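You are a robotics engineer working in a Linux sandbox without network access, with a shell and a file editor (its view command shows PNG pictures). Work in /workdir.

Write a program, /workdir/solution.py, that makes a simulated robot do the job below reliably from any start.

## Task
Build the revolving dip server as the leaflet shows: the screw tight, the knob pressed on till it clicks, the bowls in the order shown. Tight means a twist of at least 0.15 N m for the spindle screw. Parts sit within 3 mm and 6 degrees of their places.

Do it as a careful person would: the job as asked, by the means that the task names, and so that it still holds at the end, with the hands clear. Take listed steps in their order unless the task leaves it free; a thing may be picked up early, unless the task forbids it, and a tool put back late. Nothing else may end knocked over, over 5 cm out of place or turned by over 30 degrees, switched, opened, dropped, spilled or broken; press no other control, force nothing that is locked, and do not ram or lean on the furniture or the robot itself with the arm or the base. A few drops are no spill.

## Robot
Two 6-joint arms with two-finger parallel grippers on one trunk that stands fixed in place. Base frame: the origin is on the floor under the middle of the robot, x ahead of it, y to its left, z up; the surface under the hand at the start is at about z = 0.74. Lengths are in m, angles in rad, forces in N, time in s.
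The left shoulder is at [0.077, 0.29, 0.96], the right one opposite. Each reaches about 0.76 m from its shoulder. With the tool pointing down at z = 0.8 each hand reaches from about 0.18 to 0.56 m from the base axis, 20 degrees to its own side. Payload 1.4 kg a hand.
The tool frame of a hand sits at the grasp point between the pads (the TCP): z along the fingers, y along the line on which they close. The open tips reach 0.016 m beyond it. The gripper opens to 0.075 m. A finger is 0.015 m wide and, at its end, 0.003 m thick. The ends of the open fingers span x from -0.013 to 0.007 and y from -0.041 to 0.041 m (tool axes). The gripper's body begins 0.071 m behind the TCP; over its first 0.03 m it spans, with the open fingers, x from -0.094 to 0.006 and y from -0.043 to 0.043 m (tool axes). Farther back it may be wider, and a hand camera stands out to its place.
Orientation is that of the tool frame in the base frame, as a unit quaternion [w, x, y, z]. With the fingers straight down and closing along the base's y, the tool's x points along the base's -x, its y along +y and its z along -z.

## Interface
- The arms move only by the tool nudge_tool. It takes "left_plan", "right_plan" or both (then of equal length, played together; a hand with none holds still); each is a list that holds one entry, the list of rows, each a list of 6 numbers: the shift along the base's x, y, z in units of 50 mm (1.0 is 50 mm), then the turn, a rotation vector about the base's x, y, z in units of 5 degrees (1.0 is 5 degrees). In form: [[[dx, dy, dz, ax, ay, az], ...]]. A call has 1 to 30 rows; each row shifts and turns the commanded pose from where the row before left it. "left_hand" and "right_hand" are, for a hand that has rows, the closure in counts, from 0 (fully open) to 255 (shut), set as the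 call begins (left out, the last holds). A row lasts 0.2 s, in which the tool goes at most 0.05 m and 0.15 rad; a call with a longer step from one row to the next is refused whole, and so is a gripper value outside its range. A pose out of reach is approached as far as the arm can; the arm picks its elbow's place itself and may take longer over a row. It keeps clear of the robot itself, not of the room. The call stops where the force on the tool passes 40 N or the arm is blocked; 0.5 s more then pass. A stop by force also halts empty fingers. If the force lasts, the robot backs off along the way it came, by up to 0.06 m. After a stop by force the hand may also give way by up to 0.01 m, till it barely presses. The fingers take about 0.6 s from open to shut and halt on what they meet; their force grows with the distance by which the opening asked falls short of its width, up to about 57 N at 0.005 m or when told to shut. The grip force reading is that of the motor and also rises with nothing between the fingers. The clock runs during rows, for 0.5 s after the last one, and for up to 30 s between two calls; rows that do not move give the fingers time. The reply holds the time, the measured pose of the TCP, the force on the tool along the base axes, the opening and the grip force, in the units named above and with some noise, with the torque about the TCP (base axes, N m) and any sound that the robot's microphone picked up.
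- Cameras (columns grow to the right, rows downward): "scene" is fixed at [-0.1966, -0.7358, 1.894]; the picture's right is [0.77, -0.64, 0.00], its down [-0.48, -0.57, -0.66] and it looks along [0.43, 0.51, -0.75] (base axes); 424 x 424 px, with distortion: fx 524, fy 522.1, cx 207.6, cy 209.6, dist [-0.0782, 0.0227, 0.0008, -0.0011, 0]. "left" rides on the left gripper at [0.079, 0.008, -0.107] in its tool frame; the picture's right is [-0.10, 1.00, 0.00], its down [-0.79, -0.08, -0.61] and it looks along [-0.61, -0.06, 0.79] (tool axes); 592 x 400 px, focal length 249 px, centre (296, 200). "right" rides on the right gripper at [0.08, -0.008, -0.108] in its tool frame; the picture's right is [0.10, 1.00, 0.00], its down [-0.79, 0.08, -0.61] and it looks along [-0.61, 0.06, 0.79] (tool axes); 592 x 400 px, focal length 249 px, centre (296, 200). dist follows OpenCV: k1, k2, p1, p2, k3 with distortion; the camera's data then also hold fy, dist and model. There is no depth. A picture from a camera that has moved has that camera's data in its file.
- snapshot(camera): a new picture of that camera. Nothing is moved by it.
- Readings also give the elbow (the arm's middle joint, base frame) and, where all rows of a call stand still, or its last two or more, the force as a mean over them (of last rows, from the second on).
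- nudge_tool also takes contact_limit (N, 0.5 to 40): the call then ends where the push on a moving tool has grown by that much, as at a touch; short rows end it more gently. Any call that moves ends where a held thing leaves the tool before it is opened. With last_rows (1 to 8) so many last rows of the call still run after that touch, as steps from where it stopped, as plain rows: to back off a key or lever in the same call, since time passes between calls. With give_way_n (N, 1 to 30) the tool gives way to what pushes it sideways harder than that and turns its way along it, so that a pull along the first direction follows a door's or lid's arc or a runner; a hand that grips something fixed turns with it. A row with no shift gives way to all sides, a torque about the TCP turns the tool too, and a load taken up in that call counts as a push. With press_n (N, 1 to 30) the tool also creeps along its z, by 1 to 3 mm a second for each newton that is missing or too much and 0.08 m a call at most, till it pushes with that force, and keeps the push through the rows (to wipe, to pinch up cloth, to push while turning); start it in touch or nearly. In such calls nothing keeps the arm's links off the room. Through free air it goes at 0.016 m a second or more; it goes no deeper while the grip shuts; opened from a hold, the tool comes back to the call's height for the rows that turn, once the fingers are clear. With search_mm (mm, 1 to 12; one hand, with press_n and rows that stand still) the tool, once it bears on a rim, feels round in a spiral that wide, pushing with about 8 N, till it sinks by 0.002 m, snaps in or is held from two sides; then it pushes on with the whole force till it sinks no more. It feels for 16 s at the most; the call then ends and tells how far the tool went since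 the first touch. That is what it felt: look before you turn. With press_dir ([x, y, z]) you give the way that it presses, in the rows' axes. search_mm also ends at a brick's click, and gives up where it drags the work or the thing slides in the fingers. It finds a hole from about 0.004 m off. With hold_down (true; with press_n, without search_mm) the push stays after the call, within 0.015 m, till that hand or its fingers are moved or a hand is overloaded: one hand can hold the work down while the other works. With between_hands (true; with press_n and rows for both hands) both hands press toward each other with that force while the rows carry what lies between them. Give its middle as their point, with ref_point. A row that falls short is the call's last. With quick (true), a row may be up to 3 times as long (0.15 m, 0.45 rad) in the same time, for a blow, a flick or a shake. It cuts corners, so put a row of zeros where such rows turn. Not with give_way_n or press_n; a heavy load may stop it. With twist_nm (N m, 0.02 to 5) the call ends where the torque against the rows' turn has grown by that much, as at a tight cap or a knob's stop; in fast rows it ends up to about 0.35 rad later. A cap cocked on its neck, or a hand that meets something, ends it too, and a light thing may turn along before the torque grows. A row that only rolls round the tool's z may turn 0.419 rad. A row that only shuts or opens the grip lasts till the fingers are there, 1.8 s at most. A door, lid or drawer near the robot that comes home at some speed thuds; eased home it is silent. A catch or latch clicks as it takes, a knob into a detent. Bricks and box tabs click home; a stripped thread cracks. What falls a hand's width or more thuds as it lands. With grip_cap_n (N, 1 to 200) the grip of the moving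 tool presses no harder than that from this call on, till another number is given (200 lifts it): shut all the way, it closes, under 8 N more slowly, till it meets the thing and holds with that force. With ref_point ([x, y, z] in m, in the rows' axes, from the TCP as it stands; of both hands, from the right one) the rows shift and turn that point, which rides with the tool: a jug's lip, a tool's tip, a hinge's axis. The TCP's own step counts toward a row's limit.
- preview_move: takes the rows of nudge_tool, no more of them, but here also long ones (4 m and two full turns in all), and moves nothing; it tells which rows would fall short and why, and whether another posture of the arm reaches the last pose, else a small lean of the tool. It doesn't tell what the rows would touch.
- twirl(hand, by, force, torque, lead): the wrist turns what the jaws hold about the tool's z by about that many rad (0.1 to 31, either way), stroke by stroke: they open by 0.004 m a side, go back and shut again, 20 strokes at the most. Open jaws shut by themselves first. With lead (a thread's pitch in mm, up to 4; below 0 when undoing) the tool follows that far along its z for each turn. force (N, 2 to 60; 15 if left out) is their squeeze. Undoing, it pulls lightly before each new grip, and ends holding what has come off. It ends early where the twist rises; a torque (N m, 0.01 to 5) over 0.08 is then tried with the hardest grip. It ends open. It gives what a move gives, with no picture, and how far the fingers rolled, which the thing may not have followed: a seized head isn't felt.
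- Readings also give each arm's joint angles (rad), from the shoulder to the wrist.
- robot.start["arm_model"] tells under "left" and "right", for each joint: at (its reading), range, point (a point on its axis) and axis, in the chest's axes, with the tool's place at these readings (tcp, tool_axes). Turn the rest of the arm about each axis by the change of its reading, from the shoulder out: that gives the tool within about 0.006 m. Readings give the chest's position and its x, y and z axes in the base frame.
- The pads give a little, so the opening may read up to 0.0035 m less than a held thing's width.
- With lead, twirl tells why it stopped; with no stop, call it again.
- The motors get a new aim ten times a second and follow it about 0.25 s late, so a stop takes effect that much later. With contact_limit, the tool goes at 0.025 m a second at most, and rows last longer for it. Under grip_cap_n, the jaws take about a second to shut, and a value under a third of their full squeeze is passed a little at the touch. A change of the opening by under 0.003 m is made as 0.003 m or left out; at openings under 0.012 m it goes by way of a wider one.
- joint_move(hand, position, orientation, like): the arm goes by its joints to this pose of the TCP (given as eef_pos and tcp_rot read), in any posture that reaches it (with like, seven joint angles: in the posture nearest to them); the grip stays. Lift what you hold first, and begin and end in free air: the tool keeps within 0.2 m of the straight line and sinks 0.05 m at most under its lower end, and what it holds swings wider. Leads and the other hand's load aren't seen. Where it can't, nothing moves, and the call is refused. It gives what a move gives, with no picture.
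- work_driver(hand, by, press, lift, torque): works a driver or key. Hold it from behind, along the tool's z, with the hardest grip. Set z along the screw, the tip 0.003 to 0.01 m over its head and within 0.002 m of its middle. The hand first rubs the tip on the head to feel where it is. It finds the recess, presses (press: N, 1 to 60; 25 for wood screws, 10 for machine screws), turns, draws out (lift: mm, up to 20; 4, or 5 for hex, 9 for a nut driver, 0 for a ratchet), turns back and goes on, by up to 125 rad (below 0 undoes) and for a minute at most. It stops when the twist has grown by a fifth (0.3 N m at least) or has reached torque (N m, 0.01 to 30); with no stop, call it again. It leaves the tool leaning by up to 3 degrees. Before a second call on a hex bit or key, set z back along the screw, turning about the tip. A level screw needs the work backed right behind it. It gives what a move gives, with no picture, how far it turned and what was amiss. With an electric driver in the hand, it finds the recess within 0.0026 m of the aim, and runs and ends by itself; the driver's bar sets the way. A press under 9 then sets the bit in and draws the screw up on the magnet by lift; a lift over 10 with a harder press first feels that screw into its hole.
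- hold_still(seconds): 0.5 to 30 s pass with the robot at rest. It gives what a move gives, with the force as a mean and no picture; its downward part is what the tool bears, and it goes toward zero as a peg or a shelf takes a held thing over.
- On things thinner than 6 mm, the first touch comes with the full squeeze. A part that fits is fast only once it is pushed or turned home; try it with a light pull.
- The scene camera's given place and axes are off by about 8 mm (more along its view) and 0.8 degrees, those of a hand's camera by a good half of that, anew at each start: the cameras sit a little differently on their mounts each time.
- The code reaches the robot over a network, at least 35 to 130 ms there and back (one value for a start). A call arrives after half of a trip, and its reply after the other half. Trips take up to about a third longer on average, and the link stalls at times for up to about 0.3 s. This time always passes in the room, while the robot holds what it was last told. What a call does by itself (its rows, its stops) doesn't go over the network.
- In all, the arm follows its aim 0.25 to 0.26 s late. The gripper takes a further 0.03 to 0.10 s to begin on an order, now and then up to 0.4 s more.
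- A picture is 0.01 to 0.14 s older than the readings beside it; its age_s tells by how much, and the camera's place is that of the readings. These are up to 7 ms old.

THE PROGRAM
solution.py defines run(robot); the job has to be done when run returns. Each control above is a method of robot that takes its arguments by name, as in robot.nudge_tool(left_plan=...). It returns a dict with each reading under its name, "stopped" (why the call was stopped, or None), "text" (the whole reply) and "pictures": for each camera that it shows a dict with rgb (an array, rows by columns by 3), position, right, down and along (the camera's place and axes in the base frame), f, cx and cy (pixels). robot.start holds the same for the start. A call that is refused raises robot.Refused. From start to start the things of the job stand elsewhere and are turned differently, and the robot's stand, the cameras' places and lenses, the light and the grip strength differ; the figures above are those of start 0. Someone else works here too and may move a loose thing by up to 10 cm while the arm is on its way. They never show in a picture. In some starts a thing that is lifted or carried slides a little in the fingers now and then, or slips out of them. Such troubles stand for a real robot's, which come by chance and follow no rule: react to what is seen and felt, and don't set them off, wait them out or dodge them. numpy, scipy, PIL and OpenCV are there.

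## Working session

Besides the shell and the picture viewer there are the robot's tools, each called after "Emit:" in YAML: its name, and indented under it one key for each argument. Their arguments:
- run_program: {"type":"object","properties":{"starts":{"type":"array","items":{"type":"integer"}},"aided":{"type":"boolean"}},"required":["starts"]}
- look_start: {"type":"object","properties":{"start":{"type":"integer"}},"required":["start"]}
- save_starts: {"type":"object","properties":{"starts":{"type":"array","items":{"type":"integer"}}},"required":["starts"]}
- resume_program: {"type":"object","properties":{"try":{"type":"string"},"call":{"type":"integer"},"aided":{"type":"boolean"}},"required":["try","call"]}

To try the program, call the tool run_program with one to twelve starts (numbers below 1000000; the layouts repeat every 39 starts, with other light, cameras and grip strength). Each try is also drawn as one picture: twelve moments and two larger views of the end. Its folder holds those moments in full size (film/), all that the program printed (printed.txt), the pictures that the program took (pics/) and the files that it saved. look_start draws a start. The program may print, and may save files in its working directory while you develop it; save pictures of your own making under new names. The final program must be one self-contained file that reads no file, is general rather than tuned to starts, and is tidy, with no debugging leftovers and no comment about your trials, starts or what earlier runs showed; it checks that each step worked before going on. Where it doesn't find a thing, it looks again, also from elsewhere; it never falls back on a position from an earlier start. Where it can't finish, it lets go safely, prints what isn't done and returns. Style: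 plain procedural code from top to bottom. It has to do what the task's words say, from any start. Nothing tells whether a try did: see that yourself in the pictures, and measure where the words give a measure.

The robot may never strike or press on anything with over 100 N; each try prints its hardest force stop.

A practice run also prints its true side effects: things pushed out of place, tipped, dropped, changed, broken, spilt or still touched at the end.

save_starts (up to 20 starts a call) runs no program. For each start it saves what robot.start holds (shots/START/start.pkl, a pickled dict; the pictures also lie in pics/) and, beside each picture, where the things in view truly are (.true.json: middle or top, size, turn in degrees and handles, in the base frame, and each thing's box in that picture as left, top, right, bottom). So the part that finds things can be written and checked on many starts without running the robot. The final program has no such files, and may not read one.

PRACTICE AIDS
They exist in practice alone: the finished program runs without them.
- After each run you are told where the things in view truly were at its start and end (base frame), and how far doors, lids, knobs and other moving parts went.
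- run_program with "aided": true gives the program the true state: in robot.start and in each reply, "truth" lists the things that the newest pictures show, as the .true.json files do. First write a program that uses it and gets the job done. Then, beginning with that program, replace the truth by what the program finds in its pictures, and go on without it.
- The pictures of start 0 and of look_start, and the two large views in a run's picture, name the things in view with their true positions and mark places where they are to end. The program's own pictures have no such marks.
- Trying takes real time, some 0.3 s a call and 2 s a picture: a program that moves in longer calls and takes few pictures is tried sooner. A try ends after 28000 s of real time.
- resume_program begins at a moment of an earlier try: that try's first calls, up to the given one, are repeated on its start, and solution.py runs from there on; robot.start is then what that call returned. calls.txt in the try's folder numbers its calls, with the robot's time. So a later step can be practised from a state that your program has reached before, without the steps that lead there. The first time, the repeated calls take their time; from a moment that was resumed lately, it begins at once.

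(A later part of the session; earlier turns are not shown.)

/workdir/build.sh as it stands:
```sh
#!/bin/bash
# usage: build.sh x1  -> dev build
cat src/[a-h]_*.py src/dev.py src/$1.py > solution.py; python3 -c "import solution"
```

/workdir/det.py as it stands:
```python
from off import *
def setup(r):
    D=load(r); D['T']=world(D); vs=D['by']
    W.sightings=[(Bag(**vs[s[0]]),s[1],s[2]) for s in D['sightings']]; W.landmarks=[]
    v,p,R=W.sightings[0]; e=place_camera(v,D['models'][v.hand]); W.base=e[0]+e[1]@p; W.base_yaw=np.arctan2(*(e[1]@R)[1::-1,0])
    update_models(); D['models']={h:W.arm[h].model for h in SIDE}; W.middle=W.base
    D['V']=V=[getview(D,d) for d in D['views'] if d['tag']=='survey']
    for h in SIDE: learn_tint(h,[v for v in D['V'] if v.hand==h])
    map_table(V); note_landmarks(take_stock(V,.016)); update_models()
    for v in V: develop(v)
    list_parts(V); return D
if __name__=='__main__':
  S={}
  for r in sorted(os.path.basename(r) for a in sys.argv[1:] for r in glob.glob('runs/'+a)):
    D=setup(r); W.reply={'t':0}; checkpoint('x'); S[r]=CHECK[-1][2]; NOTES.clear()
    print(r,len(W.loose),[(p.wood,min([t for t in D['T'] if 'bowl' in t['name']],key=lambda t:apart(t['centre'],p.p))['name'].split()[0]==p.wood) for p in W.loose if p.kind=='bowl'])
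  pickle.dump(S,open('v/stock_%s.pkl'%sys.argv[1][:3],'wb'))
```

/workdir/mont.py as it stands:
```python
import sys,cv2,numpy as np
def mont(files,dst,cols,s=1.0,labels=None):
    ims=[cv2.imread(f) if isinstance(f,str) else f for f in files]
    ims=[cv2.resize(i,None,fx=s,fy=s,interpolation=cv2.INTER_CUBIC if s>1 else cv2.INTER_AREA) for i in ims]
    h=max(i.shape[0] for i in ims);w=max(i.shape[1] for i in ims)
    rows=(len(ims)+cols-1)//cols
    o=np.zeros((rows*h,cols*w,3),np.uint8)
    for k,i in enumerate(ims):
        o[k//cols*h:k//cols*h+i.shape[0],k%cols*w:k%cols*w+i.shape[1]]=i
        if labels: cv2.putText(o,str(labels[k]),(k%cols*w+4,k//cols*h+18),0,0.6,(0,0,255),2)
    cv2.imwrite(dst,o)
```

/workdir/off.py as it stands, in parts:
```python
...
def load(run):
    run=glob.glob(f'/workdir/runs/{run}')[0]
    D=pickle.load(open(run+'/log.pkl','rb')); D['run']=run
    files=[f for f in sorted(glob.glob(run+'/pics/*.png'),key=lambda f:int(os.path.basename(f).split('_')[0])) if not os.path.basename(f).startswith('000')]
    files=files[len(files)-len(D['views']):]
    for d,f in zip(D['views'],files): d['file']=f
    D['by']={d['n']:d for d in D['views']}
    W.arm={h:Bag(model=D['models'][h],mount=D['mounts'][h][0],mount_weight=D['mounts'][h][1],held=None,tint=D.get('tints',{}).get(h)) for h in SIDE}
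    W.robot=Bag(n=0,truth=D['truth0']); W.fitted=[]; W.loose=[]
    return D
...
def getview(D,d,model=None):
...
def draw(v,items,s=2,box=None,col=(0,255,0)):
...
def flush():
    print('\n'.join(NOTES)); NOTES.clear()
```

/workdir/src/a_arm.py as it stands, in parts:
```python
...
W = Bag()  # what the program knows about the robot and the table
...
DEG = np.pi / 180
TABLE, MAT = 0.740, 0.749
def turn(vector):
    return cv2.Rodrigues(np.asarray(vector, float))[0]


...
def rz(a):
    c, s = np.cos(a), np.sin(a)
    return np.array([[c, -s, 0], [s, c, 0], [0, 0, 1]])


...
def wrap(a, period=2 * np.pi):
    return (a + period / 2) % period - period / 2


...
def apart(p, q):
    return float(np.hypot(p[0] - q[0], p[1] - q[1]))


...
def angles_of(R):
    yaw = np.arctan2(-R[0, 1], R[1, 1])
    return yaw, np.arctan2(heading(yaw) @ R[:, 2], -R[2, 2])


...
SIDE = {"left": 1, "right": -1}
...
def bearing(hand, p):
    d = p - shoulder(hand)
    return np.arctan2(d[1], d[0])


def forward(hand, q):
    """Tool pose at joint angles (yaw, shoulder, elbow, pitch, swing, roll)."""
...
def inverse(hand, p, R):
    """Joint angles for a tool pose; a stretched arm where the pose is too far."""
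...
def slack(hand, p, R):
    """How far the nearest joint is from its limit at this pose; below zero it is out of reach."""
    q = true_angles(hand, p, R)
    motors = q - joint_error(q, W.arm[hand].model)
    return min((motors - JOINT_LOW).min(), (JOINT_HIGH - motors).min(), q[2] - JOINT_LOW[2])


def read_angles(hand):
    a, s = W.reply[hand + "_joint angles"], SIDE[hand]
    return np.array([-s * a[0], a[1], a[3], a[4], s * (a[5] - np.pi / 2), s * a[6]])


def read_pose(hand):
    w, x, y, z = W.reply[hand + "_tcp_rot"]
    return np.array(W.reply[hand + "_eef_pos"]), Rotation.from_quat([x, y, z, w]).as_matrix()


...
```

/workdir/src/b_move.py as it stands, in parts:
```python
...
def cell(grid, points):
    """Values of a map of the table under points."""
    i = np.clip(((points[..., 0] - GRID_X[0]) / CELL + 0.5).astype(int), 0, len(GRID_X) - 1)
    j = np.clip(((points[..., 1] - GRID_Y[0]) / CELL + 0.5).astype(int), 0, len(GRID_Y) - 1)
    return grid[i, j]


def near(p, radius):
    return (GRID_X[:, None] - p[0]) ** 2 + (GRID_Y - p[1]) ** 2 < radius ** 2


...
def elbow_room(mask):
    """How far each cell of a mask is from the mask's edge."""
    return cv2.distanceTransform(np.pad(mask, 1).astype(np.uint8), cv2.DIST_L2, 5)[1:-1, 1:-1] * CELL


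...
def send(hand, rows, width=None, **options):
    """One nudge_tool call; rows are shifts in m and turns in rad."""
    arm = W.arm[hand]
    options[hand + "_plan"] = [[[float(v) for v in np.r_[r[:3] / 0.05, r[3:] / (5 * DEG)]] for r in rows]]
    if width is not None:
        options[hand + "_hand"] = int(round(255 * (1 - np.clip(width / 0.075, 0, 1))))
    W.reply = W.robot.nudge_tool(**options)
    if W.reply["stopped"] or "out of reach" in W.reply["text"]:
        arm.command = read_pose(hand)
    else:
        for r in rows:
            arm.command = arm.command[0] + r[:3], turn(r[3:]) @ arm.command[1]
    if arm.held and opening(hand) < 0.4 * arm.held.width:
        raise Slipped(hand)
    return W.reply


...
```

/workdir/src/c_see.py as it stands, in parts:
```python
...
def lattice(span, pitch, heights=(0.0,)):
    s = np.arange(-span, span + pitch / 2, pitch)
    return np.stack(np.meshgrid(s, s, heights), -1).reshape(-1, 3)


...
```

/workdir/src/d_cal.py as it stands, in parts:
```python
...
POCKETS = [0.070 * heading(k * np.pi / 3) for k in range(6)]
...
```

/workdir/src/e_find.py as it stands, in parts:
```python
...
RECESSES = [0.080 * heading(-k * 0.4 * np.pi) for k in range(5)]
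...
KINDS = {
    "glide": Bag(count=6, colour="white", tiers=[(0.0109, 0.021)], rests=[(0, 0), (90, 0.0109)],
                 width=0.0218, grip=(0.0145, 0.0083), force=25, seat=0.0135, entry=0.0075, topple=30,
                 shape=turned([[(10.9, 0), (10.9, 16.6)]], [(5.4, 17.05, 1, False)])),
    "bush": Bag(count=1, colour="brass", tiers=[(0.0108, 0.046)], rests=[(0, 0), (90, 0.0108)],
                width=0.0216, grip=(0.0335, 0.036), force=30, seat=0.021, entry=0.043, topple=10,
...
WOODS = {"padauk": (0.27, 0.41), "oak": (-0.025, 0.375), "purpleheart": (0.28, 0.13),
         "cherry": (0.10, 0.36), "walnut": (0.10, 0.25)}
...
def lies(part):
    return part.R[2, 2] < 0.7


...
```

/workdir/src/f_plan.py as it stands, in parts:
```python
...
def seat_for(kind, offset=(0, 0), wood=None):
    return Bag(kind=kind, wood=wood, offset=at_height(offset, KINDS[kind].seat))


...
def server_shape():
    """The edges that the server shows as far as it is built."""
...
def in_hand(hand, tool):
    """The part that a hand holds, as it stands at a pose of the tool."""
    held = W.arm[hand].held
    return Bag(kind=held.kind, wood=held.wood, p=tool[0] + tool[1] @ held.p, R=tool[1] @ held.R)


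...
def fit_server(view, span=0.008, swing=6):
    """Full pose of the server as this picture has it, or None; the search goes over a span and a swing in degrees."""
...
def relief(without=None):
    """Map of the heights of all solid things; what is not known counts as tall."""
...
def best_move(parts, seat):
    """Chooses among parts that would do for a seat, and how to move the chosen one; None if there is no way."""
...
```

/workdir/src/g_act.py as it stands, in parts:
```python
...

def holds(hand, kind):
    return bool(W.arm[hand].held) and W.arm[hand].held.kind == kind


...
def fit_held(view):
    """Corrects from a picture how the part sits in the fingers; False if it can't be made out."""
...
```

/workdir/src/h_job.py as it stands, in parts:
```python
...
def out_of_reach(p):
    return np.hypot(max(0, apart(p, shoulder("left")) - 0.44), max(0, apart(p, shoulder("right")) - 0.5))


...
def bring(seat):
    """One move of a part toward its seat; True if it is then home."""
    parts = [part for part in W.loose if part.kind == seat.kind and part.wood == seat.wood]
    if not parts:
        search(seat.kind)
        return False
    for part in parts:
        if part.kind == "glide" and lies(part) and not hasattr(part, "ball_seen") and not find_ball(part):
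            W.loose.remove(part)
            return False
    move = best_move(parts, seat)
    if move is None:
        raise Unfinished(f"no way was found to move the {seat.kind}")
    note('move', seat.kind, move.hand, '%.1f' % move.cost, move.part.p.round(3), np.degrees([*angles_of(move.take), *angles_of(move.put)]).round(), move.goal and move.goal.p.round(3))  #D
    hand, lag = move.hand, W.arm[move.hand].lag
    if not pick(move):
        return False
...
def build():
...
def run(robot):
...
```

```bash
cd /workdir && sed -i "s|    D\['by'\]={d\['n'\]:d for d in D\['views'\]}|&; D['models']={h:np.r_[m,np.zeros(21-len(m))] for h,m in D['models'].items()}|" off.py && time python3 det.py '017*'
cat > pl.py <<'E'
from off import *
import time
S=pickle.load(open('v/stock_017.pkl','rb'))
for r,blob in S.items():
    if sys.argv[1:] and r.split('start')[1] not in sys.argv[1:]: continue
    vars(W).update(pickle.loads(zlib.decompress(blob))); W.robot=Bag(n=0); t0=time.time()
    room = elbow_room((W.bare & (W.ground < TABLE + 0.001)) | near(W.base, 0.112))
    apart_from_tall = elbow_room((relief() < 0.772) | near(W.base, 0.105))
    goals = [W.base + shift for shift in lattice(0.18, 0.005) if cell(apart_from_tall, W.base + shift) > 0.125 and cell(room, np.linspace(W.base, W.base + shift, 20)).min() > 0.105]
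    goal = min(goals + [W.base], key=lambda p: out_of_reach(p) + 0.1 * apart(p, W.base))
    print(r,W.base.round(3),goal.round(3),len(goals),'%.3f %.3f'%(out_of_reach(W.base),out_of_reach(goal)))
    if out_of_reach(W.base)-out_of_reach(goal)>.02: W.bare|=near(W.base,.112); W.base=goal
    out=[]
    for seat in [seat_for('glide',p) for p in POCKETS]+[seat_for(k) for k in ('bush','top','washer','screw','knob')]+[seat_for('bowl',p,w) for p,w in zip(RECESSES,WOODS)]:
        for k in range(4):
            m=best_move([p for p in W.loose if p.kind==seat.kind and p.wood==seat.wood],seat)
            if m is None: out.append(seat.kind+' NONE'); break
            if m.cost>6 or m.goal: out.append('%s %s %.0f %s%s'%(seat.kind,m.hand[0],m.cost,np.degrees([wrap(angles_of(m.take)[0]-bearing(m.hand,m.part.p)),angles_of(m.take)[1],angles_of(m.put)[1]]).round().astype(int),'>%s%s'%(m.goal.p[:2].round(2),'L'*int(lies(m.goal))) if m.goal else ''))
            W.loose=[p for p in W.loose if p is not m.loose]
            if not m.goal: break
            W.loose.append(Bag(wood=seat.wood,**vars(m.goal)))
        W.fitted.append(seat)
    print('  ','; '.join(out),'%.0fs'%(time.time()-t0))
E
python3 pl.py
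```

```text
017_start13 16 [('walnut', True), ('purpleheart', True), ('padauk', True), ('cherry', True), ('oak', True)]
017_start17 16 [('purpleheart', True), ('padauk', True), ('walnut', True), ('cherry', True), ('oak', True)]
017_start21 16 [('padauk', True), ('cherry', True), ('purpleheart', True), ('oak', True), ('walnut', True)]
017_start27 16 [('padauk', True), ('purpleheart', True), ('cherry', True), ('walnut', True), ('oak', True)]
017_start3 16 [('purpleheart', True), ('padauk', True), ('walnut', True), ('cherry', True), ('oak', True)]
017_start30 16 [('padauk', True), ('purpleheart', True), ('walnut', True), ('cherry', True), ('oak', True)]
017_start31 16 [('padauk', True), ('walnut', True), ('purpleheart', True), ('cherry', True), ('oak', True)]
017_start32 16 [('purpleheart', True), ('padauk', True), ('cherry', True), ('oak', True), ('walnut', True)]
017_start13 [ 0.439 -0.05   0.74 ] [0.384 0.005 0.74 ] 707 0.076 0.000
   glide l 16 [ 38 -25  50]>[ 0.29 -0.12]; screw r 11 [-31 -25  55] 14s
017_start17 [0.433 0.045 0.74 ] [0.418 0.045 0.74 ] 962 0.014 0.000
   bush l 19 [29  0  0]>[0.26 0.16]L; bush l 13 [ -9 -30  60]; bowl r 6 [-21  35  35] 18s
017_start21 [ 0.55  -0.019  0.74 ] [0.44  0.006 0.74 ] 444 0.159 0.041
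   glide l 7 [-2 35 35]; screw r 35 [45 45 45]>[ 0.43 -0.27]L; screw r 11 [ 55 -20  60]; bowl r 10 [ 5 40 40]; bowl r 12 [ 0 45 45]; bowl r 6 [-3 35 35] 10s
017_start27 [0.468 0.104 0.74 ] [0.388 0.074 0.74 ] 285 0.075 0.000
   glide NONE; screw r 12 [ -7  45 -35] 12s
017_start3 [0.363 0.09  0.74 ] [0.363 0.09  0.74 ] 674 0.000 0.000
   screw NONE 10s
017_start30 [0.47  0.125 0.74 ] [0.385 0.08  0.74 ] 292 0.091 0.000
   bush l 20 [29  0  0]>[0.39 0.33]L; bush l 13 [ 70 -35  55]; screw r 17 [12  0  0]>[ 0.37 -0.37]L; screw r 9 [-47 -30  50] 19s
017_start31 [0.46  0.056 0.74 ] [0.415 0.051 0.74 ] 573 0.046 0.000
   screw r 18 [81 10 10]>[ 0.32 -0.16]L; screw r 10 [  1 -20  60]; bowl r 9 [86 35 35] 10s
017_start32 [ 0.524 -0.056  0.74 ] [0.434 0.009 0.74 ] 302 0.147 0.034
   glide l 21 [ 64 -20  50]>[0.56 0.45]; screw r 10 [-36  45 -35]; bowl r 6 [-11  35  35]; bowl r 6 [-5 30 30]; bowl r 8 [-18  35  35] 12s
real	4m11.769s
user	3m58.747s
sys	0m3.550s
```

```bash
cd /workdir
./build.sh xf
```

```text
(no output)
```

Emit:
run_program:
  starts: [22,0]
  aided: true

```text
start 22: the program ran to its end; ended at 178 s after 107 calls; force stops 0; side effects: server glide1 is still touched; picture: runs/018_start22/film.png
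truly, at the start (base frame, m): server base middle [0.436, 0.046, 0.772], turned -74.0 degrees; ball glide middle [0.372, 0.389, 0.759], turned 95.0 degrees; ball glide middle [0.336, 0.387, 0.759], turned -89.0 degrees; ball glide middle [0.337, 0.329, 0.759], turned -89.0 degrees; ball glide middle [0.347, 0.281, 0.759], turned -168.0 degrees; ball glide middle [0.336, 0.244, 0.759], turned -5.0 degrees; ball glide middle [0.395, 0.213, 0.759], turned -89.0 degrees; spindle bush middle [0.331, -0.185, 0.772], turned 38.0 degrees; server top middle [0.554, 0.383, 0.765], turned 84.0 degrees; stepped washer middle [0.307, -0.271, 0.759], turned -82.0 degrees; walnut dip bowl middle [0.476, -0.283, 0.764], turned -82.0 degrees; cherry dip bowl middle [0.482, -0.386, 0.764], turned 54.0 degrees; purpleheart dip bowl middle [0.513, -0.153, 0.764], turned -18.0 degrees; oak dip bowl middle [0.352, -0.42, 0.764], turned -78.0 degrees; padauk dip bowl middle [0.56, -0.271, 0.764], turned -82.0 degrees; spindle screw middle [0.317, -0.34, 0.762], turned -82.0 degrees
truly, at the end (base frame, m): server base middle [0.434, 0.046, 0.772], turned -75.0 degrees; ball glide middle [0.371, 0.389, 0.76], turned 95.0 degrees; ball glide middle [0.336, 0.387, 0.759], turned -89.0 degrees; ball glide middle [0.337, 0.329, 0.759], turned -89.0 degrees; ball glide middle [0.347, 0.281, 0.759], turned -168.0 degrees; ball glide middle [0.336, 0.244, 0.759], turned -5.0 degrees; ball glide middle [0.395, 0.213, 0.759], turned -89.0 degrees; spindle bush middle [0.331, -0.185, 0.772], turned 38.0 degrees; server top middle [0.554, 0.383, 0.765], turned 84.0 degrees; stepped washer middle [0.307, -0.271, 0.759], turned -82.0 degrees; cherry dip bowl middle [0.482, -0.386, 0.764], turned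 54.0 degrees; purpleheart dip bowl middle [0.513, -0.153, 0.764], turned -18.0 degrees; oak dip bowl middle [0.352, -0.42, 0.764], turned -78.0 degrees; spindle screw middle [0.317, -0.34, 0.762], turned -82.0 degrees; dome knob middle [0.432, -0.182, 0.77], turned 138.0 degrees; first server parts board middle [0.475, 0.332, 0.744], turned -89.0 degrees
^^
  File "solution.py", line 1640, in build
    install(seat_for("glide", pocket))
    ~~~~~~~^^^^^^^^^^^^^^^^^^^^^^^^^^^
  File "solution.py", line 1585, in install
    if bring(seat):
       ~~~~~^^^^^^
  File "solution.py", line 1558, in bring
    if not pick(move):
           ~~~~^^^^^^
  File "solution.py", line 1363, in pick
    W.loose.remove(move.loose)
    ~~~~~~~~~~~~~~^^^^^^^^^^^^
ValueError: The truth value of an array with more than one element is ambiguous. Use a.any() or a.all()

start 0: the program ran to its end; ended at 277 s after 200 calls; force stops 0; side effects: server glide3 is still touched; picture: runs/018_start0/film.png
truly, at the start (base frame, m): server base middle [0.364, 0.056, 0.772], turned 4.0 degrees; ball glide middle [0.228, 0.426, 0.759], turned 77.0 degrees; ball glide middle [0.268, 0.425, 0.759], turned -164.0 degrees; ball glide middle [0.246, 0.36, 0.759], turned -26.0 degrees; ball glide middle [0.377, 0.235, 0.759], turned -50.0 degrees; ball glide middle [0.331, 0.236, 0.759], turned 145.0 degrees; ball glide middle [0.522, 0.255, 0.759], turned 159.0 degrees; spindle bush middle [0.231, -0.152, 0.772], turned -57.0 degrees; server top middle [0.444, 0.44, 0.765], turned 163.0 degrees; stepped washer middle [0.255, -0.21, 0.759], turned -90.0 degrees; walnut dip bowl middle [0.415, -0.298, 0.764], turned 118.0 degrees; cherry dip bowl middle [0.536, -0.359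, 0.764], turned 16.0 degrees; purpleheart dip bowl middle [0.505, -0.155, 0.764], turned -90.0 degrees; oak dip bowl middle [0.423, -0.115, 0.764], turned -136.0 degrees; padauk dip bowl middle [0.505, -0.245, 0.764], turned -90.0 degrees; spindle screw middle [0.329, -0.225, 0.754], turned -161.0 degrees
truly, at the end (base frame, m): server base middle [0.364, 0.056, 0.772], turned 4.0 degrees; ball glide middle [0.228, 0.426, 0.759], turned 77.0 degrees; ball glide middle [0.434, 0.062, 0.764], turned 115.0 degrees; ball glide middle [0.246, 0.36, 0.76], turned -26.0 degrees; ball glide middle [0.377, 0.235, 0.759], turned -50.0 degrees; ball glide middle [0.394, 0.12, 0.764], turned 129.0 degrees; ball glide middle [0.522, 0.255, 0.759], turned 159.0 degrees; spindle bush middle [0.231, -0.152, 0.772], turned -57.0 degrees; server top middle [0.444, 0.44, 0.765], turned 163.0 degrees; stepped washer middle [0.255, -0.21, 0.759], turned -90.0 degrees; walnut dip bowl middle [0.415, -0.298, 0.764], turned 118.0 degrees; cherry dip bowl middle [0.536, -0.359, 0.764], turned 16.0 degrees; purpleheart dip bowl middle [0.505, -0.155, 0.764], turned -90.0 degrees; oak dip bowl middle [0.423, -0.115, 0.764], turned -136.0 degrees; padauk dip bowl middle [0.505, -0.245, 0.764], turned -90.0 degrees; spindle screw middle [0.329, -0.225, 0.754], turned -161.0 degrees
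^^
  File "solution.py", line 1640, in build
    install(seat_for("glide", pocket))
    ~~~~~~~^^^^^^^^^^^^^^^^^^^^^^^^^^^
  File "solution.py", line 1585, in install
    if bring(seat):
       ~~~~~^^^^^^
  File "solution.py", line 1558, in bring
    if not pick(move):
           ~~~~^^^^^^
  File "solution.py", line 1363, in pick
    W.loose.remove(move.loose)
    ~~~~~~~~~~~~~~^^^^^^^^^^^^
ValueError: The truth value of an array with more than one element is ambiguous. Use a.any() or a.all()
```

```bash
cd /workdir && python3 - <<'E'
for f in ('g_act','h_job'):
    s=open(f'src/{f}.py').read()
    s=s.replace('W.loose.remove(move.loose)','forget(move.loose)').replace('W.loose.remove(part)','forget(part)')
    if f=='g_act':
        s=s.replace('''def holds(hand''','''def forget(part):
    W.loose = [other for other in W.loose if other is not part]


def holds(hand''')
    open(f'src/{f}.py','w').write(s)
E
cut -c1-200 runs/018_start0/notes.txt | grep -v '^  ' | head -90
```

```text
[80] wood purpleheart [0.2383 0.0921] [ 0.5036 -0.1579  0.7481]
[80] wood padauk [0.2319 0.2941] [ 0.503  -0.2485  0.7484]
[80] wood cherry [0.0972 0.2939] [ 0.533  -0.3656  0.7487]
[80] wood walnut [0.1006 0.1695] [ 0.4106 -0.3019  0.7481]
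[80] wood oak [-0.0172  0.3305] [ 0.4203 -0.1193  0.7485]
[80] stock [('screw', ([ 0.314, -0.218,  0.752]), 'lies'), ('bowl', ([ 0.504, -0.158,  0.748]), ''), ('bowl', ([ 0.503, -0.249,  0.748]), ''), ('glide', ([0.271, 0.423, 0.749]), ''), ('knob', ([ 0.32 
[80] drag [0.3629 0.0518 0.74  ] [0.3629 0.0518 0.74  ] 0.0000 0.0000
[80] ===== 0 glide t=106
[80] move glide left 0.1 [0.271 0.423 0.749] [ 30.   0. -45.   0.] None
[84]    approach [-0.7 -0.2 -0.5]
[86]    refind 0.80 47 [0.5 2.4 0.3] [  0. -40.]
[86]    refind glide err [3.9 0.6 0.8] tilt 0 0 z [0.749, 0.77]
[87]    approach [-0.2  0.9 -1.2]
[90]    shut left [270.9 424.8 773.1] F [-0.6, -0.3, 1.1] w 0.0211 gf 23.1000
[90]    grasp [-1.8  0.2 -1. ]
[93]    held 0.88 36 [ 0.5  0.7 -1.7] [ 0.001  0.001 -0.   ] [0.5 0.3 0.8]
[93]    lifted glide err [ 3.8  0.7 -0.7] tilt 1 1 z [0.767, 0.788]
[95]    approach [ 1.1 -2.4  2. ]
[97]    held 0.80 32 [-0.9 -0.1 -0.3] [ 0.004  0.001 -0.   ] [0.4 0.4 0.8]
[97]    server 0.94 187 [ 0.5  0.6 -0.4] [ 0.001 -0.001  0.004] [0.  0.1 0.1]
[98]    approach [-1.6  0.  -0.8]
[99]    approach [ 2.  -1.   0.7]
[100]    approach [2.4 0.3 3.2]
[102]    held 0.71 29 [-0.5  0.9  1.6] [ 0.004  0.004 -0.   ] [0.4 0.5 0.9]
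[102]    server 0.91 166 [-0.1  0.  -0.5] [ 0.001 -0.001 -0.001] [0.  0.1 0.1]
[102]    hover glide err [-1.1 -3.4  1. ] tilt 0 0 z [0.77, 0.791] believed [ 1.7 -0.2 17.4] true [ 2.1 -0.3 16.4]
[103]    approach [-1.   1.3 -1.9]
[104]    approach [-1.5  0.2 -1.2]
[105]    approach [ 1.  -0.1  0.5]
[107]    held 0.85 34 [-0.2  0.2  0.8] [ 0.005  0.002 -0.   ] [0.4 0.4 0.8]
[107]    server 0.90 158 [ 0.2 -0.2 -0.3] [-0.    -0.002  0.001] [0.  0.1 0.1]
[107]    hover glide err [-1.4 -3.6  1.3] tilt 0 0 z [0.765, 0.787] believed [ 0.3 -0.3 13.4] true [ 1.2 -0.4 12.1]
[109]    lowered left [433.3  57.2 779.1] F [0.6, -1.3, -0.1] w 0.0209 gf 22.3000
[111]    held 0.53 20 [ 1.6 -0.9  2.8] [-0.005  0.003  0.   ] [0.5 0.6 1.1]
[111]    server 0.91 148 [ 0.2 -0.3 -0.7] [-0.    -0.001 -0.001] [0.  0.1 0.1]
[111]    lowered glide err [ 1.1 -3.8  3.8] tilt 0 0 z [0.754, 0.775] believed [ 1.5 -0.1  5.4] true [ 0.1 -0.4  1.6]
[113]    approach [-0.5 -1.1  0.6]
[114]    approach [ 0.8 -0.7 -0.5]
[115]    approach [ 1.  -1.1 -0.8]
[117]    held 0.78 31 [-1.   0.2 -3.8] [ 0.004 -0.004 -0.   ] [0.4 0.5 0.9]
[117]    server 0.93 156 [-0.3  0.4 -0.2] [-0.    -0.001  0.003] [0.  0.1 0.1]
[117]    hover glide err [-0.5 -3.6  0.8] tilt 1 0 z [0.761, 0.782] believed [-0.7 -1.5  7.9] true [-0.8 -1.6  7.2]
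[118]    approach [1.7 1.7 1.8]
[119]    approach [-0.5 -0.5 -0.4]
[121]    held 0.82 33 [-0.2  0.9  0.7] [ 0.007 -0.002 -0.   ] [0.4 0.4 0.8]
[121]    server 0.92 162 [ 0.   0.3 -0.5] [ 0.    -0.001 -0.   ] [0.  0.1 0.1]
[121]    hover glide err [-0.7 -2.3  1.6] tilt 0 1 z [0.765, 0.786] believed [-0.9  0.5 13. ] true [-0.8 -0.5 11.4]
[122]    approach [-0.3 -0.9 -0.4]
[123]    approach [ 1.4 -2.3  1.2]
[124]    approach [0.6 1.9 0.7]
[126]    held 0.82 33 [-0.6  0.2  0.8] [-0.004  0.006 -0.001] [0.4 0.4 0.8]
[126]    server 0.93 162 [ 0.  -0.2 -0.5] [ 0.001 -0.001 -0.   ] [0.  0.1 0.1]
[126]    hover glide err [-0.9 -3.2  1.5] tilt 1 0 z [0.765, 0.786] believed [ 0.9  1.8 13.9] true [ 1.2  1.5 12.4]
[128]    lowered left [433.   58.5 778.3] F [0.7, -1.8, 4.4] w 0.0209 gf 22.5000
[130]    held 0.57 21 [ 0.8 -1.1  4.1] [-0.    -0.002  0.   ] [0.5 0.5 1. ]
[130]    server 0.90 146 [ 0.1  0.2 -0.7] [-0.    -0.002  0.001] [0.  0.1 0.1]
[130]    lowered glide err [-0.2 -3.7  5.1] tilt 0 0 z [0.754, 0.775] believed [0.4 0.1 6.6] true [0.2 0.4 1.6]
[132]    approach [0.6 0.9 1.3]
[133]    approach [-1.8  0.2 -1.8]
[134]    approach [-1.2 -2.9  1. ]
[136]    held 0.64 23 [ 3.  -4.1  1.8] [0.007 0.003 0.   ] [0.5 0.5 0.9]
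[136]    server 0.90 157 [-0.5  0.5 -0.3] [ 0.001 -0.002  0.005] [0.  0.1 0.1]
[136]    hover glide err [ 2.9 -8.1  7. ] tilt 2 1 z [0.761, 0.783] believed [ 1.9 -8.  15.2] true [-1.8 -2.8  8.2]
[137]    approach [1.1 0.2 2.6]
[138]    approach [-0.8 -0.6  2.5]
[139]    approach [-1.5 -0.1  2.5]
[141]    held 0.80 33 [-2.9  4.1 -8. ] [ 0.    -0.001 -0.   ] [0.4 0.4 0.8]
[141]    server 0.91 160 [-0.1 -0.2 -0.7] [-0.001 -0.001  0.001] [0.  0.1 0.1]
[141]    hover glide err [-0.3 -4.2 -1.3] tilt 1 0 z [0.761, 0.782] believed [-3.2  4.   7.4] true [-3.8  5.1  8.6]
[142]    approach [ 0.3  0.8 -6.6]
[143]    approach [ 0.4 -1.1  0.6]
[144]    approach [-0.1  0.3  0.3]
[146]    held 0.82 33 [-0.6  0.7  1.4] [0.002 0.005 0.   ] [0.4 0.4 0.8]
[146]    server 0.90 160 [ 0.1  0.1 -0.5] [ 0.    -0.002 -0.   ] [0.  0.1 0.1]
[146]    hover glide err [-0.6 -3.2  0.6] tilt 1 0 z [0.766, 0.788] believed [ 0.4 -0.1 13.9] true [ 0.2  0.1 13.3]
[148]    lowered left [433.   58.6 778.4] F [-1.1, -0.7, 3.6] w 0.0209 gf 21.3000
[150]    held 0.55 22 [ 1.4 -1.9 -2.4] [-0.006  0.    -0.   ] [0.5 0.6 1. ]
[150]    server 0.91 149 [ 0.2 -0.1 -0.9] [-0.001 -0.002  0.   ] [0.  0.1 0.1]
[150]    lowered glide err [ 0.7 -5.8 -2.1] tilt 1 0 z [0.754, 0.776] believed [ 1.5 -1.7 -0.3] true [0.2 1.1 1.8]
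[154]    server 0.84 176 [-0.2  0.1  0.1] [ 0.001 -0.001  0.   ] [0.  0.1 0.1]
[154]    sits 0.60 36 [ 1.1 -0.6  0.7] [-0.005 -0.009  0.001]
[154]    released glide err [ 0.7 -5.8 -1.1] tilt 0 0 z [0.754, 0.775]
[154] ===== 1 glide t=222
[154] move glide left 0.0 [0.332 0.233 0.749] [-15.   0. -30.   0.] None
[157]    approach [ 1.  -0.4 -1.2]
[159]    refind 0.77 53 [1.1 0.8 0.2] [   0. -114.]
[159]    refind glide err [ 1.8 -2.3  0.7] tilt 0 0 z [0.749, 0.77]
[160]    approach [-0.2  0.4  0.5]
[163]    shut left [332.3 234.5 771.1] F [-0.4, -0.2, 0.8] w 0.0209 gf 21.4000
[163]    grasp [-1.2 -0.6 -3. ]
```

```bash
cd /workdir && cat > vw.py <<'E'
from off import *
D=load(sys.argv[1]); ims=[]; s=float(os.environ.get('S',3)); B=[int(x) for x in os.environ.get('B','216,70,376,220').split(',')]
for n in sys.argv[2:]:
    v=getview(D,int(n),D['by'][max(k for k in D['by'] if k<=int(n))]['model']); items=[]
    if W.arm[v.hand].held: fit_held(v); p=in_hand(v.hand,v.grip); items.append((KINDS[p.kind].shape,(p.p,p.R)))
    if not os.environ.get('NOS'):
        f=fit_server(v)
        if f: items.append((server_shape(),(f.p,f.R)))
    ims.append(draw(v,[] if os.environ.get('RAW') else items,s,B))
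mont(ims,'v/a.png',int(os.environ.get('C',4)),1.0,sys.argv[2:]); flush()
E
python3 vw.py 018_start0 93 102 111 136
```

```text
[0]    held 0.88 36 [ 0.5  0.7 -1.7] [ 0.001  0.001 -0.   ] [0.5 0.3 0.8]
[0]    server 0.00 0 [-8. -8.  0.] [ 0.     0.    -0.105] [3. 3. 3.]
[0]    held 0.71 29 [-0.5  0.9  1.6] [ 0.004  0.004 -0.   ] [0.4 0.5 0.9]
[0]    server 0.91 166 [-0.1  0.  -0.5] [ 0.001 -0.001 -0.001] [0.  0.1 0.1]
[0]    held 0.53 20 [ 1.6 -0.9  2.8] [-0.005  0.003  0.   ] [0.5 0.6 1.1]
[0]    server 0.91 148 [ 0.2 -0.3 -0.7] [-0.    -0.001 -0.001] [0.  0.1 0.1]
[0]    held 0.64 23 [ 3.  -4.1  1.8] [0.007 0.003 0.   ] [0.5 0.5 0.9]
[0]    server 0.90 157 [-0.5  0.5 -0.3] [ 0.001 -0.002  0.005] [0.  0.1 0.1]
```

View /workdir/v/a.png

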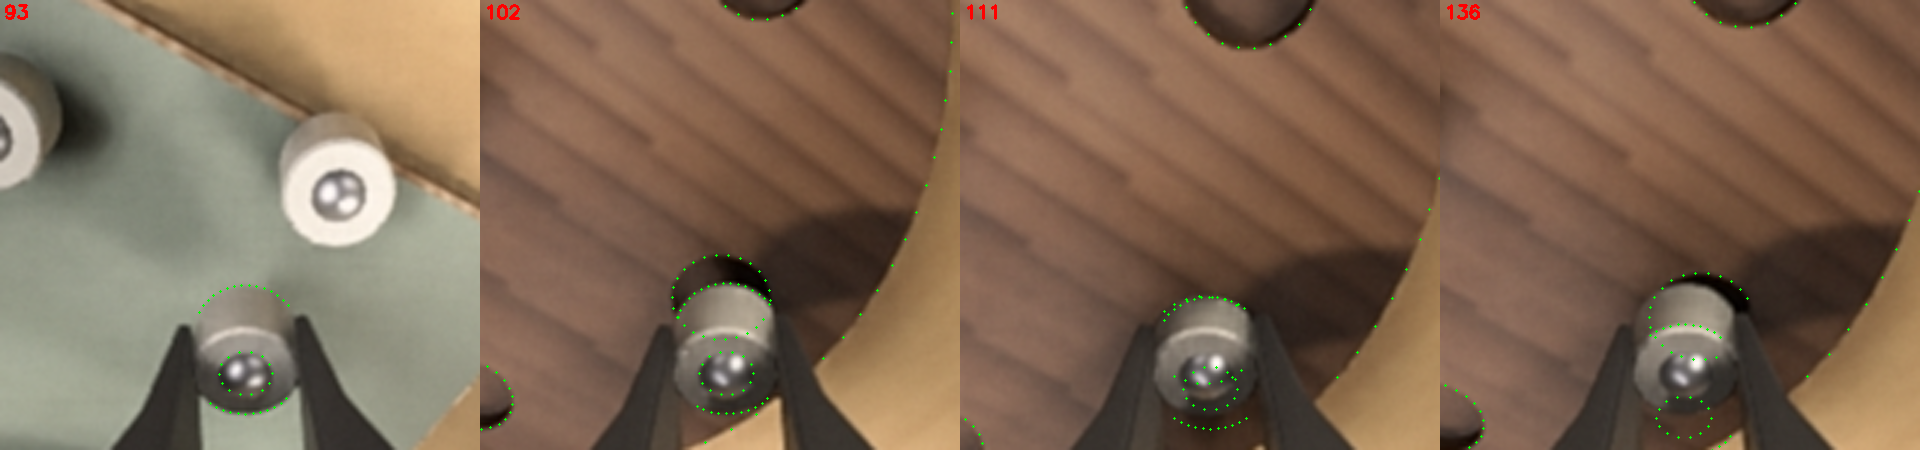

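```bash
cd /workdir && cat > lagan.py <<'E'
from off import *
def joints(D):
    """replays commands: per call (n, hand, command joints, read joints, rows)"""
    out=[]; cmd={}
    for L in D['log']:
        if L['call']!='nudge_tool': continue
        W.reply=L['r']
        for h in SIDE:
            if h+'_plan' in L['args']:
                rows=np.array(L['args'][h+'_plan'][0])*np.r_[[.05]*3,[5*DEG]*3]
                if h not in cmd or L['r']['stopped'] or any('out of reach' in e for e in L['extra']): cmd[h]=read_pose(h); continue
                for r in rows: cmd[h]=cmd[h][0]+r[:3],turn(r[3:])@cmd[h][1]
                out.append((L['n'],h,inverse(h,*cmd[h]),inverse(h,*read_pose(h)),rows))
    return out
if __name__=='__main__':
    D=load(sys.argv[1]); ns={int(l[1:l.index(']')]) for l in open(D['run']+'/notes.txt') if 'approach' in l and l[0]=='['}
    for n,h,c,r,rows in joints(D):
        if n in ns and int(sys.argv[2])<=n<=int(sys.argv[3]): print(n,h[0],len(rows),((c-r)*1e3).round(1),r.round(2))
E
python3 lagan.py 018_start0 0 150
```

```text
84 l 6 [ -6.4  27.9 -15.8   7.3  -0.3   5.3] [0.5  0.36 2.19 0.66 0.04 0.05]
87 l 6 [-11.9  22.4 -15.2   9.    3.3  11.1] [0.52 0.4  2.2  0.61 0.04 0.04]
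95 l 6 [  5.   36.4 -40.1  20.2   0.5  -7.7] [-0.59  1.05  0.91  1.23  0.02 -0.17]
98 l 6 [  2.6  50.4 -71.2  42.5   5.4  -3.4] [-0.58  1.06  0.99  1.14  0.01 -0.17]
99 l 6 [  6.4  39.4 -47.3  28.4   0.5  -4.6] [-0.59  1.08  0.94  1.17  0.02 -0.17]
100 l 6 [  2.2  36.4 -29.   14.9   7.4  -4.1] [-0.58  1.08  0.94  1.18  0.01 -0.17]
103 l 6 [  1.5  37.8 -45.8  26.6   3.2  -1.5] [-0.58  1.07  0.98  1.14  0.02 -0.17]
104 l 6 [  0.8  40.  -54.9  29.7   5.5   0.3] [-0.58  1.07  0.98  1.14  0.01 -0.18]
105 l 6 [  2.1  40.2 -50.3  29.8   3.3  -1.5] [-0.59  1.07  0.97  1.15  0.02 -0.17]
113 l 6 [  4.2  43.7 -56.   31.    3.7  -1.2] [-0.59  1.06  1.    1.12  0.02 -0.17]
114 l 6 [  4.5  37.6 -46.7  26.4   6.   -3.6] [-0.59  1.07  0.99  1.13  0.01 -0.17]
115 l 6 [  5.4  38.3 -49.7  32.5   8.6  -4.1] [-0.59  1.06  1.    1.12  0.01 -0.17]
118 l 6 [  1.8  33.2 -31.7  18.2   5.1  -3.7] [-0.58  1.07  0.97  1.15  0.02 -0.17]
119 l 6 [  3.1  34.  -36.   20.2   5.6  -4.1] [-0.59  1.06  0.99  1.14  0.02 -0.17]
122 l 6 [  3.6  32.3 -34.2  18.3   8.6  -3.9] [-0.59  1.06  0.99  1.13  0.01 -0.17]
123 l 6 [  9.7  33.1 -29.9  17.8   4.1  -6.7] [-0.59  1.06  0.99  1.13  0.02 -0.17]
124 l 6 [  1.9  31.  -25.4  13.4   8.4  -4. ] [-0.58  1.06  0.98  1.13  0.01 -0.17]
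132 l 6 [  2.7  39.7 -37.5  23.6   4.5  -6.1] [-0.58  1.07  1.    1.11  0.02 -0.17]
133 l 6 [  3.   37.5 -42.5  22.9   2.9  -5.1] [-0.58  1.08  0.99  1.12  0.02 -0.17]
134 l 6 [  8.6  48.4 -56.   29.6   4.2  -8.7] [-0.59  1.06  1.    1.11  0.01 -0.17]
137 l 6 [  4.4  46.3 -42.3  21.3   7.2  -5.3] [-0.58  1.03  1.06  1.08  0.01 -0.18]
138 l 6 [  7.   52.  -44.6  16.    2.9  -5.3] [-0.58  1.03  1.06  1.08  0.02 -0.18]
139 l 6 [  5.7  55.6 -46.3   9.9   5.3  -4.4] [-0.58  1.03  1.06  1.08  0.01 -0.18]
142 l 6 [  4.3  42.4 -51.9  28.3   5.5  -1.3] [-0.58  1.06  1.01  1.11  0.01 -0.18]
143 l 6 [  7.7  47.3 -55.8  30.5   2.9  -3.5] [-0.59  1.05  1.01  1.12  0.02 -0.17]
144 l 6 [  4.7  45.1 -51.7  25.4   6.4  -3. ] [-0.58  1.05  1.    1.12  0.01 -0.17]
```

```bash
cd /workdir && python3 - <<'E'
from lagan import *
D=load('018_start0'); LL={L['n']:L for L in D['log']}
for n,h,c,r,rows in joints(D):
    if 94<=n<=111 or 137<=n<=141:
        W.reply=LL[n]['r']; a=np.array(W.reply[h+'_joint angles'])
        pc=forward(h,c)[0]; pr=read_pose(h)[0]
        print(n,len(rows),'cmd',(c*1e3).round(),'read',(read_angles(h)*1e3).round(),'inv-read',((r-read_angles(h))*1e3).round(),'d',(rz(bearing(h,pr)).T@(pc-pr)*1e3).round(1),W.reply['t'],W.reply[h+'_force'])
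print([ (L['n'],L['r']['stopped'],L['extra']) for L in D['log'] if L['call']!='snapshot' and (L['r']['stopped'] or L['extra'])][:10])
E
```

```text
94 19 cmd [-589. 1077.  835. 1299.   24. -174.] read [-588. 1016.  929. 1248.   14. -164.] inv-read [-0.  0. -0. -1. -0.  1.] d [ 4.7  1.8 -4.1] 157.0 [-2.0, 1.6, 0.2]
95 6 cmd [-590. 1088.  873. 1250.   24. -173.] read [-593. 1045.  923. 1223.   22. -166.] inv-read [ -2.   7. -10.   6.   1.   0.] d [ 0.9  2.6 -6.5] 158.9 [0.4, -0.4, 1.0]
96 1 cmd [-590. 1088.  873. 1250.   24. -173.] read [-593. 1045.  923. 1223.   22. -166.] inv-read [-1.  3. -3.  1. -0. -0.] d [ 1.   2.5 -6.4] 159.6 [0.1, -0.3, 1.0]
98 6 cmd [-581. 1107.  924. 1179.   18. -176.] read [-583. 1054.  997. 1136.   12. -173.] inv-read [-0.  2. -2.  0.  1.  0.] d [ 2.4  2.1 -5.4] 161.5 [-0.4, 0.0, -0.3]
99 6 cmd [-582. 1122.  892. 1200.   22. -176.] read [-588. 1079.  948. 1168.   21. -171.] inv-read [-0.  4. -9.  4.  1. -1.] d [ 0.3  3.1 -6.1] 163.3 [1.4, -0.6, 0.3]
100 6 cmd [-580. 1115.  906. 1192.   20. -176.] read [-581. 1077.  939. 1176.   12. -173.] inv-read [-1.  2. -4.  1. -0.  1.] d [-1.2  2.4 -9. ] 165.1 [0.2, 0.0, 1.1]
101 1 cmd [-580. 1115.  906. 1192.   20. -176.] read [-581. 1077.  939. 1176.   12. -173.] inv-read [-1.  1. -3.  1. -0.  1.] d [-1.2  2.3 -9. ] 165.8 [-0.3, -0.4, 1.1]
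103 6 cmd [-582. 1109.  932. 1168.   22. -175.] read [-583. 1066.  984. 1138.   19. -175.] inv-read [-1.  5. -6.  3. -1.  1.] d [ 0.7  1.2 -5.8] 167.7 [-3.2, 0.4, 0.4]
104 6 cmd [-584. 1109.  925. 1173.   20. -175.] read [-585. 1066.  983. 1141.   14. -175.] inv-read [ 0.  3. -4.  2. -0. -1.] d [ 2.3  1.2 -4.8] 169.5 [-1.5, 0.3, 1.0]
105 6 cmd [-584. 1110.  918. 1175.   21. -175.] read [-586. 1068.  972. 1145.   16. -175.] inv-read [-0.  2. -3.  0.  1.  1.] d [ 0.8  1.5 -5.8] 171.3 [1.4, -1.7, 1.2]
106 1 cmd [-584. 1110.  918. 1175.   21. -175.] read [-586. 1068.  972. 1145.   16. -175.] inv-read [-0.  2. -1. -1.  1.  1.] d [ 1.   1.5 -5.6] 172.1 [0.1, -0.2, 0.5]
108 2 cmd [-584. 1121.  929. 1154.   21. -175.] read [-586. 1077.  974. 1133.   16. -175.] inv-read [ 0.  2. -2. -1. -1.  3.] d [ 0.3  1.5 -8.3] 173.1 [-1.5, 1.0, 1.9]
109 2 cmd [-584. 1132.  938. 1133.   21. -175.] read [-586. 1082.  990. 1114.   16. -173.] inv-read [ 1.  0.  1. -3. -0.  0.] d [ 1.3  1.3 -9.9] 174.1 [0.6, -1.3, -0.1]
110 1 cmd [-584. 1132.  938. 1133.   21. -175.] read [-585. 1084.  990. 1114.   16. -175.] inv-read [-0.  1. -3.  0.  1.  1.] d [ 1.4  1.2 -9.7] 174.9 [-0.2, 0.0, 2.7]
137 6 cmd [-573. 1080. 1016. 1100.   18. -181.] read [-578. 1030. 1063. 1077.   10. -176.] inv-read [ 0.  3. -5.  2.  0.  0.] d [ -0.2   3.4 -10.2] 204.7 [-2.9, 1.2, 3.6]
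138 6 cmd [-575. 1083. 1019. 1097.   20. -181.] read [-581. 1028. 1068. 1080.   16. -176.] inv-read [-1.  3. -4.  1.  1.  0.] d [  0.7   3.8 -12.4] 206.4 [0.4, -2.0, 4.8]
139 6 cmd [-573. 1087. 1018. 1093.   18. -181.] read [-579. 1028. 1070. 1080.   12. -176.] inv-read [-0.  3. -6.  3.  1. -1.] d [  2.    3.5 -13.9] 208.2 [2.3, -1.2, 5.5]
140 1 cmd [-573. 1087. 1018. 1093.   18. -181.] read [-579. 1028. 1070. 1080.   12. -176.] inv-read [-0.  3. -6.  3.  1. -1.] d [  2.    3.5 -13.9] 209.0 [1.1, -2.2, 5.1]
[]
```

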